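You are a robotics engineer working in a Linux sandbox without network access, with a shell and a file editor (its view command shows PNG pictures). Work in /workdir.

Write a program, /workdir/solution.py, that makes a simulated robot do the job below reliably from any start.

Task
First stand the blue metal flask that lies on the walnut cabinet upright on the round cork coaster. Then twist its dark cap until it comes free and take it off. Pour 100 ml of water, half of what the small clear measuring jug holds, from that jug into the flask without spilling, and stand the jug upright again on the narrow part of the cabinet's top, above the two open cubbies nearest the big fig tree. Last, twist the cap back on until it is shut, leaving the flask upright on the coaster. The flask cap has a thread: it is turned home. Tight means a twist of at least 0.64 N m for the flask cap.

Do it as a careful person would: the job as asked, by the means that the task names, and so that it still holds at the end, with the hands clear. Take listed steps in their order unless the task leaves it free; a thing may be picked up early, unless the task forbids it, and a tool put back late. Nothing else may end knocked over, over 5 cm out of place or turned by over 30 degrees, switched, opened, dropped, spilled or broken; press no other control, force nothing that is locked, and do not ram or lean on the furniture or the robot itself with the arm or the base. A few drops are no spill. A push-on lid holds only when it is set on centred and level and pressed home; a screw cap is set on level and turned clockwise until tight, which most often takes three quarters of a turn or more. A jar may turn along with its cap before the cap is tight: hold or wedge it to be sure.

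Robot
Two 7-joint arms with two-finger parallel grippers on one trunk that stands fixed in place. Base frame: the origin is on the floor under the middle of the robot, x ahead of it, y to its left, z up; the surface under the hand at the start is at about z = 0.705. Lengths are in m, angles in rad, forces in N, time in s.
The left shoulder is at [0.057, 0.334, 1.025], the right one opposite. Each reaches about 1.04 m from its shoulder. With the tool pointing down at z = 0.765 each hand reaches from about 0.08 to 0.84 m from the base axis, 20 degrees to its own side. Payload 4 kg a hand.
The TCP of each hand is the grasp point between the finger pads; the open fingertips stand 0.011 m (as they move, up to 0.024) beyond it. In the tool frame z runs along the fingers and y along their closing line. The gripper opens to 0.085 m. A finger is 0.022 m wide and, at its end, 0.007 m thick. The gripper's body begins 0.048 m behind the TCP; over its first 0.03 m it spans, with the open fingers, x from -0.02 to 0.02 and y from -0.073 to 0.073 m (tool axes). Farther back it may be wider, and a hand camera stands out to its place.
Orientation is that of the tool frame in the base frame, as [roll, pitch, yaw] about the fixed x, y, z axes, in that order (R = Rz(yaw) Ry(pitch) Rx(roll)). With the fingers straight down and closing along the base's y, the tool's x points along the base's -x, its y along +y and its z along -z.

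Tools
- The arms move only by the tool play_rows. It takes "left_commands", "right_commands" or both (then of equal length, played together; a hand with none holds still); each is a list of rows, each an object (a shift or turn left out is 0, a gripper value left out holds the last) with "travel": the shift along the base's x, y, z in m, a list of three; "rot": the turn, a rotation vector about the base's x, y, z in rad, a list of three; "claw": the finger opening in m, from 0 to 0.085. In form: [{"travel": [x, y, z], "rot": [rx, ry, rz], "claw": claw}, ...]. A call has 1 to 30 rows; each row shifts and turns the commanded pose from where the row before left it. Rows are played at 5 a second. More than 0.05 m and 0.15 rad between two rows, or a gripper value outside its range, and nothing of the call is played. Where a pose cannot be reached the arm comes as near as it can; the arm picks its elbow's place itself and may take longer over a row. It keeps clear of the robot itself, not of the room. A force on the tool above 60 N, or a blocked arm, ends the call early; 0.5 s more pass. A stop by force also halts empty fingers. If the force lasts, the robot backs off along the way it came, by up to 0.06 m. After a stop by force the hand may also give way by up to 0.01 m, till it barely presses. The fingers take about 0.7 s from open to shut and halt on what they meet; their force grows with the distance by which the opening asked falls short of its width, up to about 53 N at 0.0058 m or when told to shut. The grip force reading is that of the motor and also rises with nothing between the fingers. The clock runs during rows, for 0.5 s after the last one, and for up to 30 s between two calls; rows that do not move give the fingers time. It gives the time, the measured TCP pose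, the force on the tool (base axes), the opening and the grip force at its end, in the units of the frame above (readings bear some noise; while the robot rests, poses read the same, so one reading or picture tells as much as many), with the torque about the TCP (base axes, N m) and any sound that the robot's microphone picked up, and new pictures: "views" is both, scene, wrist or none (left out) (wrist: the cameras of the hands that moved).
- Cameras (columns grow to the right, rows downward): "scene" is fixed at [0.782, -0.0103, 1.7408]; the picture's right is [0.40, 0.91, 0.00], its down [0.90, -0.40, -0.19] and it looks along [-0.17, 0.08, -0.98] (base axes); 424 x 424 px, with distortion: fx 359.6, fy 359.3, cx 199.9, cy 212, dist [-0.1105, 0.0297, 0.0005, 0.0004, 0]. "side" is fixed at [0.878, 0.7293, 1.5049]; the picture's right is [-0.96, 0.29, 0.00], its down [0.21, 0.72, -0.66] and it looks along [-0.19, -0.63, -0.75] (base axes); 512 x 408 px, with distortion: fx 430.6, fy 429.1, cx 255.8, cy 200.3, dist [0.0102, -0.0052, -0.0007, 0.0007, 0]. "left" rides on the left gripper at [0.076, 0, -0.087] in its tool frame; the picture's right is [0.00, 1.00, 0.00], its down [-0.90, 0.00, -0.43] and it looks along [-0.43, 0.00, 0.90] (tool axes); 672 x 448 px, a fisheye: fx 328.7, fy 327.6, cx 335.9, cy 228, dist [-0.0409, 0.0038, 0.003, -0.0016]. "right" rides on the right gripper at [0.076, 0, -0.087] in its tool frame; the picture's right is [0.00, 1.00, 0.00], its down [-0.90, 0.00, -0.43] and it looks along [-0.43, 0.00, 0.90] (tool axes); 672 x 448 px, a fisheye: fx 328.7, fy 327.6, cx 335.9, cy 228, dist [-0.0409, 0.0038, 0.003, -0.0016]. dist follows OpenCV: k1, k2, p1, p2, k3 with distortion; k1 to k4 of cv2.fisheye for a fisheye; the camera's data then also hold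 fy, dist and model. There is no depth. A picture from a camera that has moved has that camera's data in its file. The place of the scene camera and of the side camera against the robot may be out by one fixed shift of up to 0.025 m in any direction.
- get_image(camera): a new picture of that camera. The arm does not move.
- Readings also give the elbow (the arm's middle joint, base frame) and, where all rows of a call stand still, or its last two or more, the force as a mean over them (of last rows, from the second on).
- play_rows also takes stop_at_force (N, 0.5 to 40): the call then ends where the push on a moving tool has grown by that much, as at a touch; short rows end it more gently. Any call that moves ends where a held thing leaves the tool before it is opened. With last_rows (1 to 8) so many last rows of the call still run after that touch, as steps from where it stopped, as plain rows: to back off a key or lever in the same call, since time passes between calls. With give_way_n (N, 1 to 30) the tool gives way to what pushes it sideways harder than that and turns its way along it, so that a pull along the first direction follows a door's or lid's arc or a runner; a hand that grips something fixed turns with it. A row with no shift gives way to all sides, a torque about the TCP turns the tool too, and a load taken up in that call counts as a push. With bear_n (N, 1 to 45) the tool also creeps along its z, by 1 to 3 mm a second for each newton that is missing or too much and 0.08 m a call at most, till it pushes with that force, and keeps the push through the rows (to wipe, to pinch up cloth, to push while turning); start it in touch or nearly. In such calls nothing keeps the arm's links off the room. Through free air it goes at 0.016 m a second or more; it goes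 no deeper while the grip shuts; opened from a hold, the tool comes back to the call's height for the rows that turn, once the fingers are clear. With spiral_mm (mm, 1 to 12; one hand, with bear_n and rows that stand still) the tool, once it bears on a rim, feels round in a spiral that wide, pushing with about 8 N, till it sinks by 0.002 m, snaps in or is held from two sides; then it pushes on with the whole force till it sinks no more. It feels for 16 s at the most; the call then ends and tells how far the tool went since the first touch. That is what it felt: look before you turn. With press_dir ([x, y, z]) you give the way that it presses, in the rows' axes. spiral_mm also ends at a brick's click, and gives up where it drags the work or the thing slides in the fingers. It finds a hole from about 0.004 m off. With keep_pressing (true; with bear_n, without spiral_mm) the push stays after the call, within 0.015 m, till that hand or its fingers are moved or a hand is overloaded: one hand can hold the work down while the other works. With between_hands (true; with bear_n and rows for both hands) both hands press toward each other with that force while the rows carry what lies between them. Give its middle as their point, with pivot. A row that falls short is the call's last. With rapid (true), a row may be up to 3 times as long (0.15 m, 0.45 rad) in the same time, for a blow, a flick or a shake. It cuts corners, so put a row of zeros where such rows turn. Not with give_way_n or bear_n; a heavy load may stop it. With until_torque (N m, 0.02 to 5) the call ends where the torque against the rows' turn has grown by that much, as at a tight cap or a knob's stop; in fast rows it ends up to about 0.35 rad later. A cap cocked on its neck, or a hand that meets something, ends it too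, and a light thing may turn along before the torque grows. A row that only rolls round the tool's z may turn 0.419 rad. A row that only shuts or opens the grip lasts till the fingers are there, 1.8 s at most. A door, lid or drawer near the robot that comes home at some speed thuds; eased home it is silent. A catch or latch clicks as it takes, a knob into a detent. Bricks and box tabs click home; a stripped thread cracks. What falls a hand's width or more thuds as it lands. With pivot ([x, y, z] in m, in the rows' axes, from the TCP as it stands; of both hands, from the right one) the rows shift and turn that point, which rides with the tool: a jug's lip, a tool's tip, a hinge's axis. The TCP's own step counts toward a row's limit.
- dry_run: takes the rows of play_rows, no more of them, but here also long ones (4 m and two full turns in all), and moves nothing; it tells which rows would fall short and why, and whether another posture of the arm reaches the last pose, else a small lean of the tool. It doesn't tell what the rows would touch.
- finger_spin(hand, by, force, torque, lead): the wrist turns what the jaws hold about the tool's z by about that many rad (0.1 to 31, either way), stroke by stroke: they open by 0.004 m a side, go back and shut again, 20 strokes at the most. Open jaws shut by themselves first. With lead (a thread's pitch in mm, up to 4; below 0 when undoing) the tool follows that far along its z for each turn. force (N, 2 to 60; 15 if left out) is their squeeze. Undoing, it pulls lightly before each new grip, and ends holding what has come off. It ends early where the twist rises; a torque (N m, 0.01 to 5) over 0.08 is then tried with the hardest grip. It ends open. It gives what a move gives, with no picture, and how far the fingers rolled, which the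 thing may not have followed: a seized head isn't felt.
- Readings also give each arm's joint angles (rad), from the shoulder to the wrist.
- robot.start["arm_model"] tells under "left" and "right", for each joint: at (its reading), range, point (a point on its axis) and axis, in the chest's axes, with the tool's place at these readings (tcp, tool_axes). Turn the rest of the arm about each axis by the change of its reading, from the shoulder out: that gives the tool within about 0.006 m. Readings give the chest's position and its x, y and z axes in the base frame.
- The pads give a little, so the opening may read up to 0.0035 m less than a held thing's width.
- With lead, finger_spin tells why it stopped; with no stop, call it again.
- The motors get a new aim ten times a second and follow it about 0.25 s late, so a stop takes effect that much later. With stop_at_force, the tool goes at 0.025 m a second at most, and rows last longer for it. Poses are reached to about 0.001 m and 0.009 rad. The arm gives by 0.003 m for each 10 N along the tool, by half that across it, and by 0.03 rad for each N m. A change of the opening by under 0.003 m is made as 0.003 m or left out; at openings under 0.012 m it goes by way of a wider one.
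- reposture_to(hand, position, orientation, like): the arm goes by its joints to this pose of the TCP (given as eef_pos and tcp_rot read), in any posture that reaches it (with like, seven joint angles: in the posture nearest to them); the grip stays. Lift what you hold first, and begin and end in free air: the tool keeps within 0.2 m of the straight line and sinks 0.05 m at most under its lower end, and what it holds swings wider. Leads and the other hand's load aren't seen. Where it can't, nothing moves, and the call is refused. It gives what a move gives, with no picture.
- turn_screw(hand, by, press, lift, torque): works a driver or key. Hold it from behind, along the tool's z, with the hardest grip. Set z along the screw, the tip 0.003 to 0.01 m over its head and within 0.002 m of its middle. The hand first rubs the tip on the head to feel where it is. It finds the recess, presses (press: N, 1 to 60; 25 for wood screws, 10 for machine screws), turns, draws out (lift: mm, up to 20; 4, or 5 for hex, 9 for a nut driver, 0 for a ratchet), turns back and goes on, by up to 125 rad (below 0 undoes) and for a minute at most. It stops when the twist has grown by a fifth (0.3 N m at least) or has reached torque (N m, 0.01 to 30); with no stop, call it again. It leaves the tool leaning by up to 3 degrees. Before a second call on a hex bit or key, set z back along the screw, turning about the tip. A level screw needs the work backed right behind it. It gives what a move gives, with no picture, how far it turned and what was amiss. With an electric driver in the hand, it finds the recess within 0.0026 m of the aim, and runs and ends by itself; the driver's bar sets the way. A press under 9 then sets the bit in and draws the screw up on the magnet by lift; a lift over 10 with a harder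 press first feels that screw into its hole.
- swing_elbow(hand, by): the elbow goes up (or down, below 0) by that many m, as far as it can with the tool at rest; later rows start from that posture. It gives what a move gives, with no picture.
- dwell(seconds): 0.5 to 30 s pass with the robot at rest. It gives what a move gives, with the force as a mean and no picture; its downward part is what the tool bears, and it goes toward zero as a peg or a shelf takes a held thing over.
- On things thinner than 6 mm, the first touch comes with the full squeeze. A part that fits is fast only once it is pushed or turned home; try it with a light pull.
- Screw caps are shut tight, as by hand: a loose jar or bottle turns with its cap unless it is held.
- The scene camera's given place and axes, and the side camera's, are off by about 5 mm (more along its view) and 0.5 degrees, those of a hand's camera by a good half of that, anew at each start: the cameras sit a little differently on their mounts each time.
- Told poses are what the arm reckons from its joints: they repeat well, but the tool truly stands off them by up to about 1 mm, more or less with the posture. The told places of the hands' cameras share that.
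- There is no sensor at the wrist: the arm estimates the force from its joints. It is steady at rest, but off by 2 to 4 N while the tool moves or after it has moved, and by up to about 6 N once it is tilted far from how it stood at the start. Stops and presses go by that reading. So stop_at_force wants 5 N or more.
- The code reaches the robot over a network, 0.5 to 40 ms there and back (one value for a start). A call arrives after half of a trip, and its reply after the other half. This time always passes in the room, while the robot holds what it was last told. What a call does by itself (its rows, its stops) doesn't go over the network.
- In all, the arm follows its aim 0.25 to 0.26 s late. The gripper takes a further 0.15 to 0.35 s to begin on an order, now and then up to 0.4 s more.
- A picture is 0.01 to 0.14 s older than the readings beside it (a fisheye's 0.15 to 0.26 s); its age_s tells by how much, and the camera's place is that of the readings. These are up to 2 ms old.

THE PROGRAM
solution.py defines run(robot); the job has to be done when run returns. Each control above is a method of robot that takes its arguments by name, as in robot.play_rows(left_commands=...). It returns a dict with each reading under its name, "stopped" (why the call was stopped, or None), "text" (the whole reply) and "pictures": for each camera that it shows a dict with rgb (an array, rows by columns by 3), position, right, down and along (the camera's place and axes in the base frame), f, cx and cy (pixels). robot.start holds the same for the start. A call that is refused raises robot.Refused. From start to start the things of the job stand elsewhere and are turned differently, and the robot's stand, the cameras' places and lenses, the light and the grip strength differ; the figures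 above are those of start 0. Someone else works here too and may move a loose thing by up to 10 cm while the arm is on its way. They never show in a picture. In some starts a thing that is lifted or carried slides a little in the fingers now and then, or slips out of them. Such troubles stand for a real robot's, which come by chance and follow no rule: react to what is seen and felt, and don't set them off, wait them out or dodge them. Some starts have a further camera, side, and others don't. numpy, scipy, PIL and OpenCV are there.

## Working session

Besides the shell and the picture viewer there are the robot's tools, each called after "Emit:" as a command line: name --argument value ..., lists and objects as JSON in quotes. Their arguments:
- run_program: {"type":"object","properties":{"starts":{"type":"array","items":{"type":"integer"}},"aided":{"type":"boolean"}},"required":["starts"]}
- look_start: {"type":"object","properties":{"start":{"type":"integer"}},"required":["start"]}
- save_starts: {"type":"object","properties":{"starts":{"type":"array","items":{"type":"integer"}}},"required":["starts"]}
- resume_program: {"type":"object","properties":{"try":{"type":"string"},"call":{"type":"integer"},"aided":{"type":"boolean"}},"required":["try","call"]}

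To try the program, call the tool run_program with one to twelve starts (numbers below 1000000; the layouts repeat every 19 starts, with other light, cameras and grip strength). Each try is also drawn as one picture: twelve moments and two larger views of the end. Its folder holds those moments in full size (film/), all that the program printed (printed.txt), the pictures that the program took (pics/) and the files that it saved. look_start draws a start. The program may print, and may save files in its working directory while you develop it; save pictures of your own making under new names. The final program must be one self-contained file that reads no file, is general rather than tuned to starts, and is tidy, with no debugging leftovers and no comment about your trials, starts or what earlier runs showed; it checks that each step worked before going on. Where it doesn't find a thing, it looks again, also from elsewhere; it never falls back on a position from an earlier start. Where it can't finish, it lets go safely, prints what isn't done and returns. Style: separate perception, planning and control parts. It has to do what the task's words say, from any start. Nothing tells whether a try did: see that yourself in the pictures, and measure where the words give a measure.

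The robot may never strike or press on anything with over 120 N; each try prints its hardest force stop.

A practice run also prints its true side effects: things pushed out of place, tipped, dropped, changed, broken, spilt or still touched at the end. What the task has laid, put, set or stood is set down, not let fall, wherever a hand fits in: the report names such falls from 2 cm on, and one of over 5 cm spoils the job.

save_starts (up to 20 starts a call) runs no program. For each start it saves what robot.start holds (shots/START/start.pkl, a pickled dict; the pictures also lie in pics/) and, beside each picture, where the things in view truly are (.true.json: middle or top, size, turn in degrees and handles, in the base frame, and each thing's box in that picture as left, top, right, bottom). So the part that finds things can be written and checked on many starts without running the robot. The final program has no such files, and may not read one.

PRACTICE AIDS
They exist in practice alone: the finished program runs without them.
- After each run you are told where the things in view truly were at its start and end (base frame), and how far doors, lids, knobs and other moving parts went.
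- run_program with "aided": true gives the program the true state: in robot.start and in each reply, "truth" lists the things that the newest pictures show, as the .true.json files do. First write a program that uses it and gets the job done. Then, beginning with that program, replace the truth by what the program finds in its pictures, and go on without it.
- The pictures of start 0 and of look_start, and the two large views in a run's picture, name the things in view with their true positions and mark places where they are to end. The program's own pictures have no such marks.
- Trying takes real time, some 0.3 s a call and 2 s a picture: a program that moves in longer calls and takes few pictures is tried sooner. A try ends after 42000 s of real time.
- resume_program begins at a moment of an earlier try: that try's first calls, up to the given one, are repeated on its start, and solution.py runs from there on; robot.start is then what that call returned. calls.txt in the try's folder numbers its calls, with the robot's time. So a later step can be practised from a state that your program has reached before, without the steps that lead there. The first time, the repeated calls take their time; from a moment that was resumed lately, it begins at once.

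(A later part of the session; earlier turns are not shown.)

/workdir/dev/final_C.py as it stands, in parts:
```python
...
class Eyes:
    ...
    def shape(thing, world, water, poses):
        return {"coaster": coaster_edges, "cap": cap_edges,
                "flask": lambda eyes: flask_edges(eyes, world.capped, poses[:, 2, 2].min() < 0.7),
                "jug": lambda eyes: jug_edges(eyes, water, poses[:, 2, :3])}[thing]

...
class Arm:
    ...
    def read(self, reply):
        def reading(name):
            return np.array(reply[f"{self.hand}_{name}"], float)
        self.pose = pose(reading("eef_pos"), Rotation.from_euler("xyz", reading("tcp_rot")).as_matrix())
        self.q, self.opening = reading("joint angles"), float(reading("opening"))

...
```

```bash
cd /workdir
OMP_NUM_THREADS=1 python3 dev/t_left.py 032 1043:.856,-.12,179:.719,.204,-63 1044:.814,-.266,-105:.914,-.145,-77 1045:.743,-.153,179:.864,.054,-62 1046:.822,-.241,-17:.806,.105,-106 1047:.975,-.073,116:.907,.13,119 1048:.901,-.113,159:.766,.005,-78 1049:.964,-.107,176:.821,.105,-59 1057:.612,.522,101:.481,.805,123 1067:.901,-.113,159:.765,.003,-79 1086:.901,-.113,159:.817,.157,-86 1070:.813,-.185,-89:.91,.203,-95 1073:.854,-.18,13:.812,.104,-87
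python3 - <<'E'
from PIL import Image, ImageDraw
import glob
ims=[]
for f in sorted(glob.glob('/workdir/runs/032_start*/film.png')):
    im=Image.open(f).convert('RGB').crop((120,600,520,1000)).resize((300,300)); ImageDraw.Draw(im).text((4,4),f[-13:-9],fill='yellow'); ims.append(im)
S=Image.new('RGB',(1200,900))
for i,im in enumerate(ims): S.paste(im,(300*(i%4),300*(i//4)))
S.save('/workdir/v/b.png')
E
for s in 031_start1031 032_start1044; do ls runs/$s/pics | grep png | sed 's/.png//' | tr '\n' ' '; echo; done
```

```text
1043 before [197. 200.] after [97. 98.] poured (200 - after) 103
1044 before [200. 199.] after [103. 103.] poured (200 - after) 97
1045 before [197. 199.] after [99. 97.] poured (200 - after) 102
1046 before [198. 202.] after [96. 96.] poured (200 - after) 104
1047 before [200. 200.] after [110. 101. 100.] poured (200 - after) 99
1048 before [197. 195.] after [97. 97.] poured (200 - after) 103
1049 before [195. 198.] after [100.  99.] poured (200 - after) 100
1057 before [195. 195.] after [96. 98.] poured (200 - after) 103
1067 before [199. 196.] after [ 99. 100.] poured (200 - after) 101
1086 before [198. 198.] after [94. 97.] poured (200 - after) 105
1070 before [198. 198.] after [ 40.  99. 101.] poured (200 - after) 101
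1073 before [200. 198.] after [99. 99.] poured (200 - after) 101
000_left 000_right 000_scene 000_side 004_right 008_left 009_scene 010_right 013_right 017_right 018_scene 024_left 032_scene 033_right 034_left 038_left 039_right 044_left 045_right 050_left 051_scene 068_right 074_left 122_left 136_left 137_scene 138_right 141_right 144_left 145_right 149_left 152_left 158_left 161_left 166_left 170_left 171_scene 177_right 183_left 184_right 188_left 193_left 194_right 197_left 198_scene 199_right 206_left 207_right 210_left 211_right 215_left 216_right 221_right 225_left 228_left 229_scene 236_right 242_left 248_left 253_left 257_left 310_right 311_scene 
000_left 000_right 000_scene 000_side 004_right 008_left 009_scene 010_right 013_right 020_right 021_scene 027_left 035_scene 036_right 037_left 041_left 042_right 047_left 048_right 053_left 054_scene 066_right 073_left 113_left 119_left 123_left 128_left 133_right 134_scene 138_right 144_left 145_right 148_left 151_left 152_right 156_left 157_right 164_left 165_right 168_left 169_right 174_left 175_right 179_right 183_right 186_right 187_scene 193_right 199_left 211_left 212_scene 213_right 216_right 219_right 220_left 224_left 225_scene 230_right 236_left 249_left 250_scene 251_right 254_right 257_right 258_left 262_left 263_scene 268_right 274_left 279_left 289_left 290_scene 291_right 294_right 297_right 298_left 301_left 306_left 312_left 315_left 319_left 323_left 324_scene 329_right 335_left 340_left 349_left 355_left 359_left 365_left 369_left 373_left 377_left 382_left 385_left 389_left 433_right 434_scene 
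```

View /workdir/v/b.png

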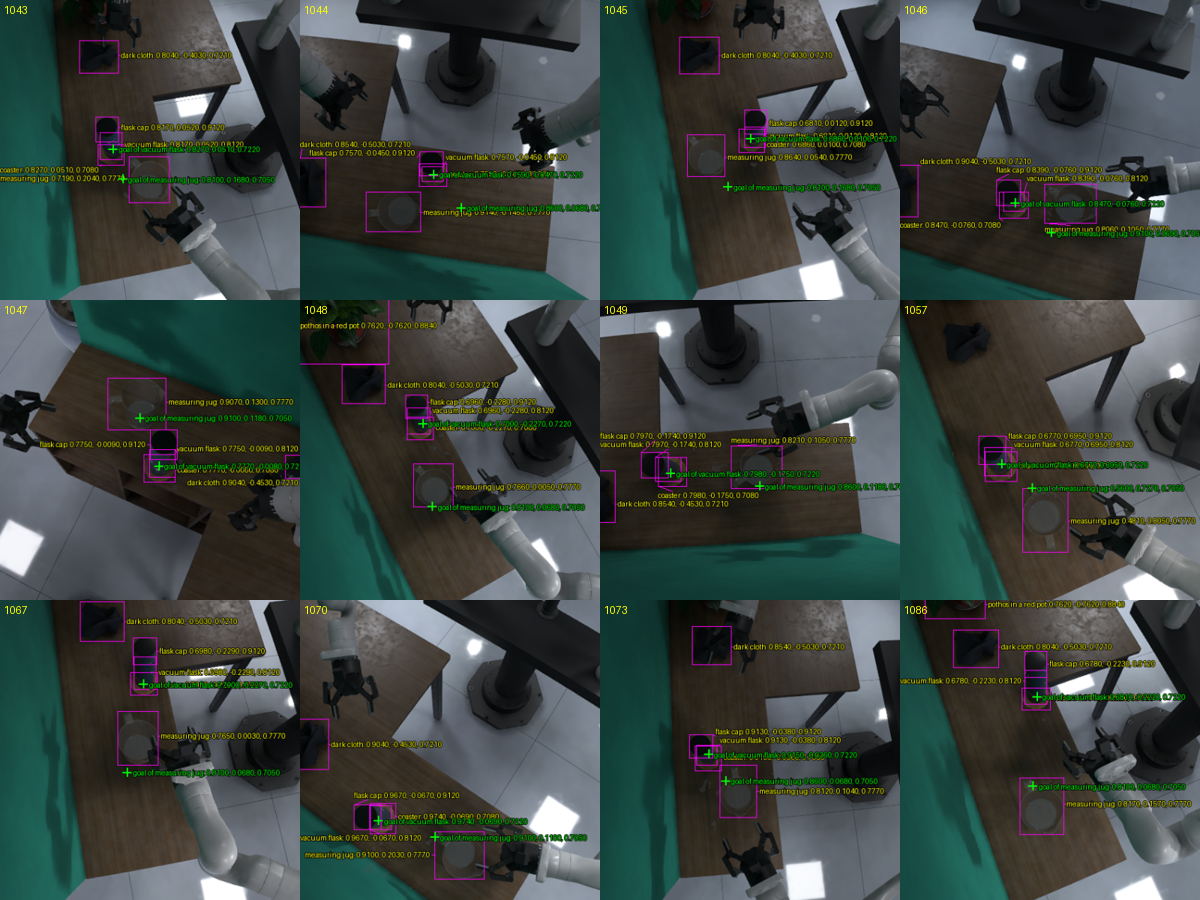

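```bash
cd /workdir && md5sum solution.py dev/final_C.py && wc -l solution.py && python3 -c "import ast;ast.parse(open('solution.py').read());print('parses')" && grep -nE "open\(|pickle|truth|imwrite|np\.save|np\.load|import " solution.py; echo ---; cat runs/031_start1031/printed.txt; echo ---; cat runs/032_start1044/printed.txt; echo ---; ls runs/031_start1031/pics | grep png | tr '\n' ' '; echo; ls runs/032_start1044/pics | grep png | tr '\n' ' '
```

```text
ef0fa9c2cba02d8b9c1eb1b4f0c805d1  solution.py
ef0fa9c2cba02d8b9c1eb1b4f0c805d1  dev/final_C.py
2512 solution.py
parses
5:import contextlib
6:import copy
7:import itertools
9:import cv2
10:import numpy as np
11:from scipy import ndimage
12:from scipy.spatial.transform import Rotation
---
Trouble: the left hand was stopped in row 11 (left hand): the held thing left the tool; the commanded pose is now the measured one.
---
Trouble: the cap slipped out of the left hand.
Trouble: the left hand was stopped in row 7 (left hand): the held thing left the tool; the commanded pose is now the measured one.
Trouble: the cap slipped out of the left hand.
---
000_left.png 000_right.png 000_scene.png 000_side.png 004_right.png 008_left.png 009_scene.png 010_right.png 013_right.png 017_right.png 018_scene.png 024_left.png 032_scene.png 033_right.png 034_left.png 038_left.png 039_right.png 044_left.png 045_right.png 050_left.png 051_scene.png 068_right.png 074_left.png 122_left.png 136_left.png 137_scene.png 138_right.png 141_right.png 144_left.png 145_right.png 149_left.png 152_left.png 158_left.png 161_left.png 166_left.png 170_left.png 171_scene.png 177_right.png 183_left.png 184_right.png 188_left.png 193_left.png 194_right.png 197_left.png 198_scene.png 199_right.png 206_left.png 207_right.png 210_left.png 211_right.png 215_left.png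 216_right.png 221_right.png 225_left.png 228_left.png 229_scene.png 236_right.png 242_left.png 248_left.png 253_left.png 257_left.png 310_right.png 311_scene.png 
000_left.png 000_right.png 000_scene.png 000_side.png 004_right.png 008_left.png 009_scene.png 010_right.png 013_right.png 020_right.png 021_scene.png 027_left.png 035_scene.png 036_right.png 037_left.png 041_left.png 042_right.png 047_left.png 048_right.png 053_left.png 054_scene.png 066_right.png 073_left.png 113_left.png 119_left.png 123_left.png 128_left.png 133_right.png 134_scene.png 138_right.png 144_left.png 145_right.png 148_left.png 151_left.png 152_right.png 156_left.png 157_right.png 164_left.png 165_right.png 168_left.png 169_right.png 174_left.png 175_right.png 179_right.png 183_right.png 186_right.png 187_scene.png 193_right.png 199_left.png 211_left.png 212_scene.png 213_right.png 216_right.png 219_right.png 220_left.png 224_left.png 225_scene.png 230_right.png 236_left.png 249_left.png 250_scene.png 251_right.png 254_right.png 257_right.png 258_left.png 262_left.png 263_scene.png 268_right.png 274_left.png 279_left.png 289_left.png 290_scene.png 291_right.png 294_right.png 297_right.png 298_left.png 301_left.png 306_left.png 312_left.png 315_left.png 319_left.png 323_left.png 324_scene.png 329_right.png 335_left.png 340_left.png 349_left.png 355_left.png 359_left.png 365_left.png 369_left.png 373_left.png 377_left.png 382_left.png 385_left.png 389_left.png 433_right.png 434_scene.png 
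```

```bash
cd /workdir && for d in runs/031_start1031 runs/032_start1044; do echo "== $d"; ls $d; grep -niE "left the|slip|thud|sound" $d/calls.txt | cut -c1-260 | head -20; done
```

```text
== runs/031_start1031
calls.txt
film
film.png
pics
printed.txt
solution.py
== runs/032_start1044
calls.txt
film
film.png
pics
printed.txt
solution.py
```

```bash
cd /workdir && cat > /tmp/sheet.py <<'E'
import cv2, numpy as np, sys
def sheet(d, names, out, cols=3):
    t=[]
    for n in names:
        im=cv2.imread(f'{d}/pics/{n}.png'); h=380; im=cv2.resize(im,(int(im.shape[1]*h/im.shape[0]),h))
        c=np.zeros((h,570,3),np.uint8); c[:,:im.shape[1]]=im[:,:570]
        cv2.putText(c,n,(6,22),0,0.7,(0,255,255),2); t.append(c)
    while len(t)%cols: t.append(np.zeros_like(t[0]))
    cv2.imwrite(out,np.vstack([np.hstack(t[i:i+cols]) for i in range(0,len(t),cols)]))
sheet('runs/031_start1031',['074_left','122_left','136_left','137_scene','138_right','141_right','144_left','171_scene','311_scene'],'/tmp/s1031.png')
sheet('runs/032_start1044',['199_left','211_left','212_scene','236_left','249_left','250_scene','279_left','289_left','290_scene'],'/tmp/s1044.png')
E
python3 /tmp/sheet.py; sed -n 118,146p runs/031_start1031/calls.txt | cut -c1-170; echo; sed -n 236,252p runs/032_start1044/calls.txt | cut -c1-170
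```

```text
118 239.2 s get_image
119 241.1 s play_rows
120 242.2 s dwell
121 242.2 s get_image
122 245.2 s play_rows
123 247.1 s play_rows
124 248.7 s play_rows
125 249.8 s dwell
126 249.8 s get_image
127 253.9 s play_rows
128 254.9 s dwell
129 254.9 s get_image
130 257.1 s play_rows
131 260.5 s play_rows
132 261.5 s dwell
133 261.5 s get_image
134 263.9 s play_rows
135 266.5 s play_rows
136 267.5 s dwell
137 267.5 s get_image
138 267.7 s get_image
139 274.8 s play_rows
140 277.6 s play_rows
141 278.6 s play_rows
142 280.1 s play_rows
143 281.1 s dwell
144 281.1 s get_image
145 284.2 s play_rows
146 285.7 s play_rows

236 478.2 s dwell
237 478.2 s get_image
238 481.6 s play_rows
239 484.2 s play_rows
240 486.2 s play_rows
241 487.2 s dwell
242 487.2 s get_image
243 491.5 s play_rows
244 493.2 s play_rows
245 495.7 s play_rows
246 496.9 s play_rows
247 499.4 s play_rows
248 504.4 s play_rows
249 508.8 s play_rows
250 509.8 s dwell
251 509.8 s get_image
252 510.0 s get_image
```

View /tmp/s1031.png

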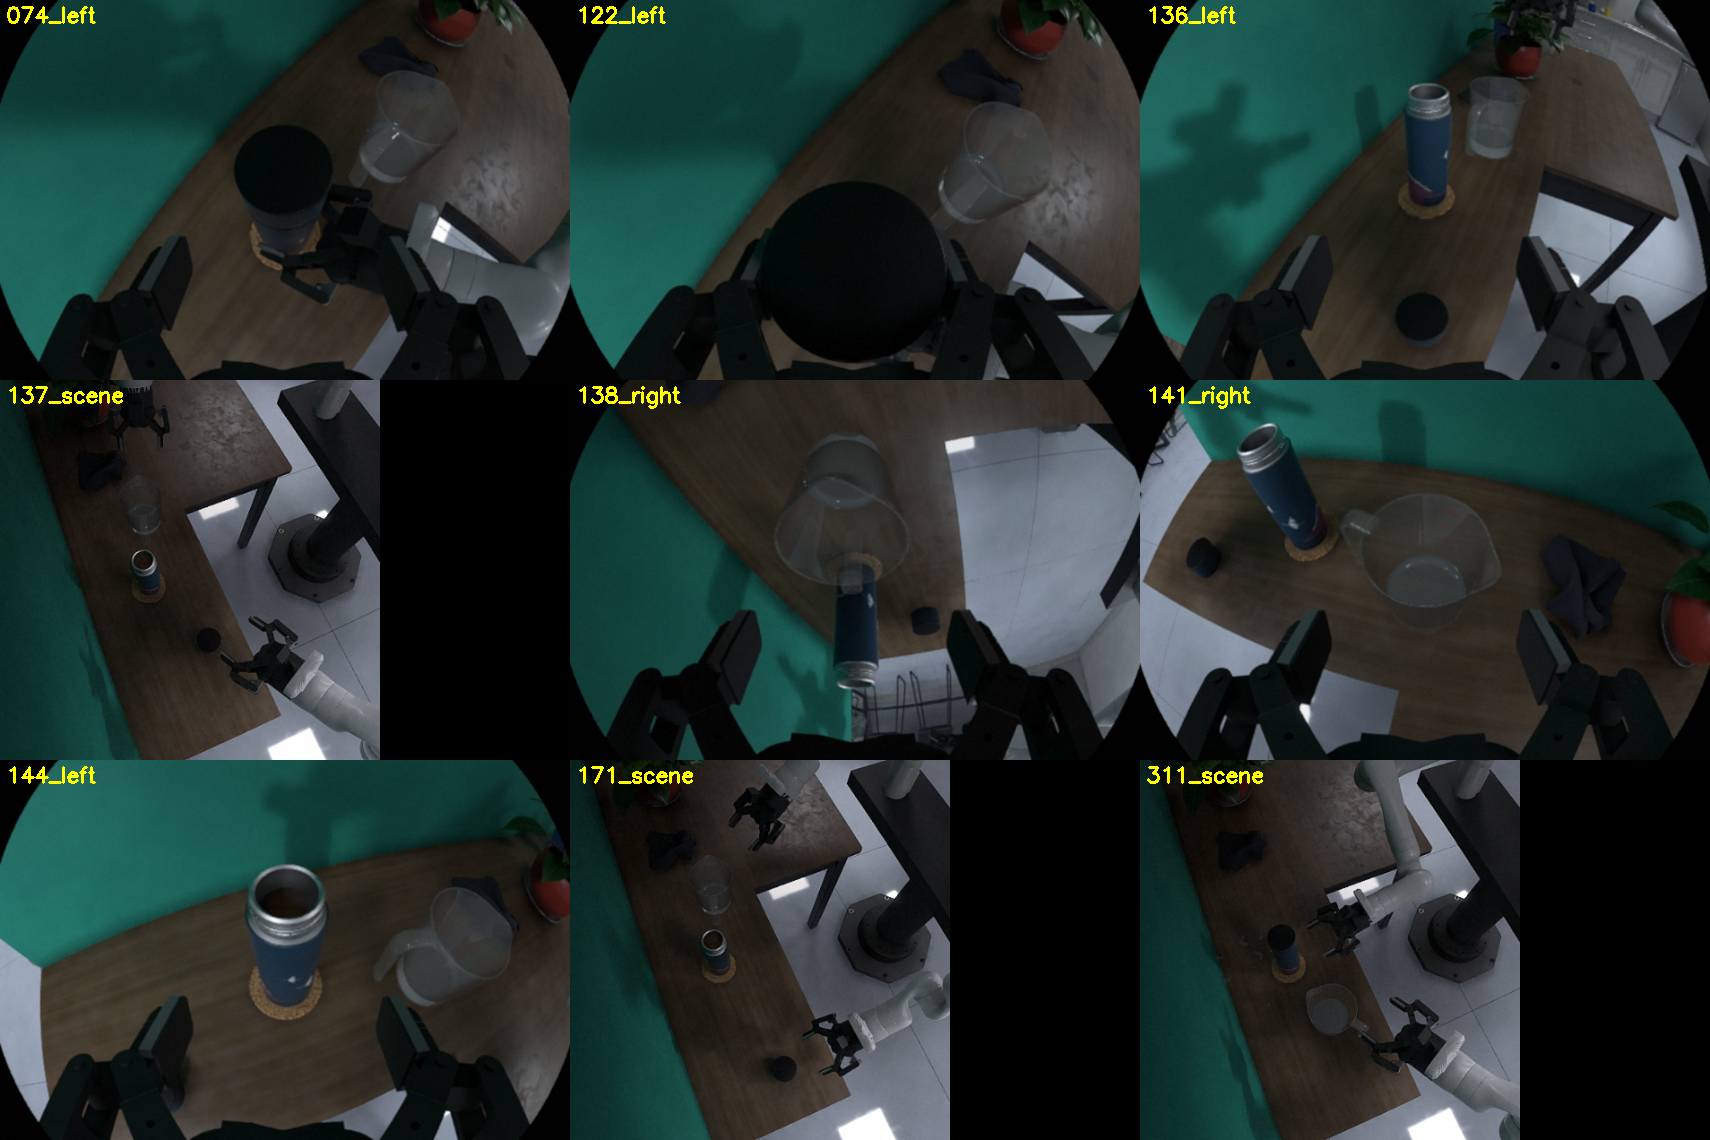

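View /tmp/s1044.png

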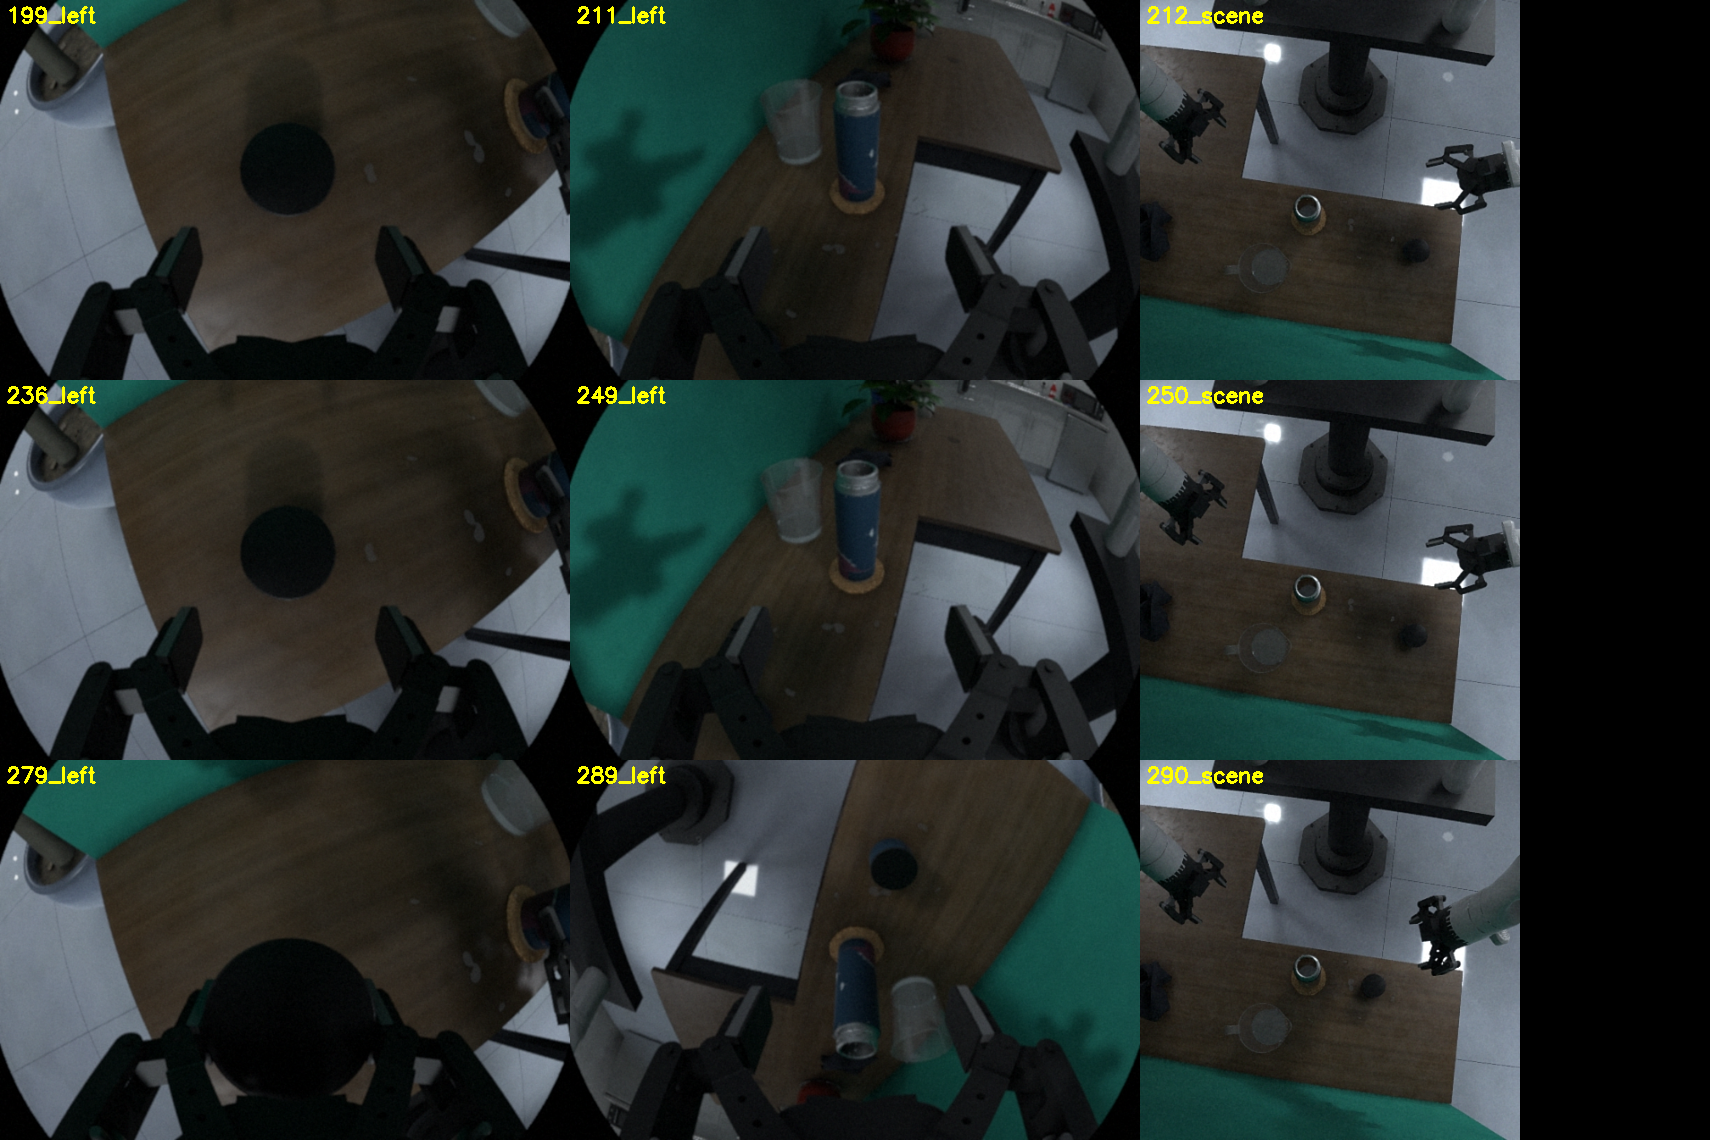

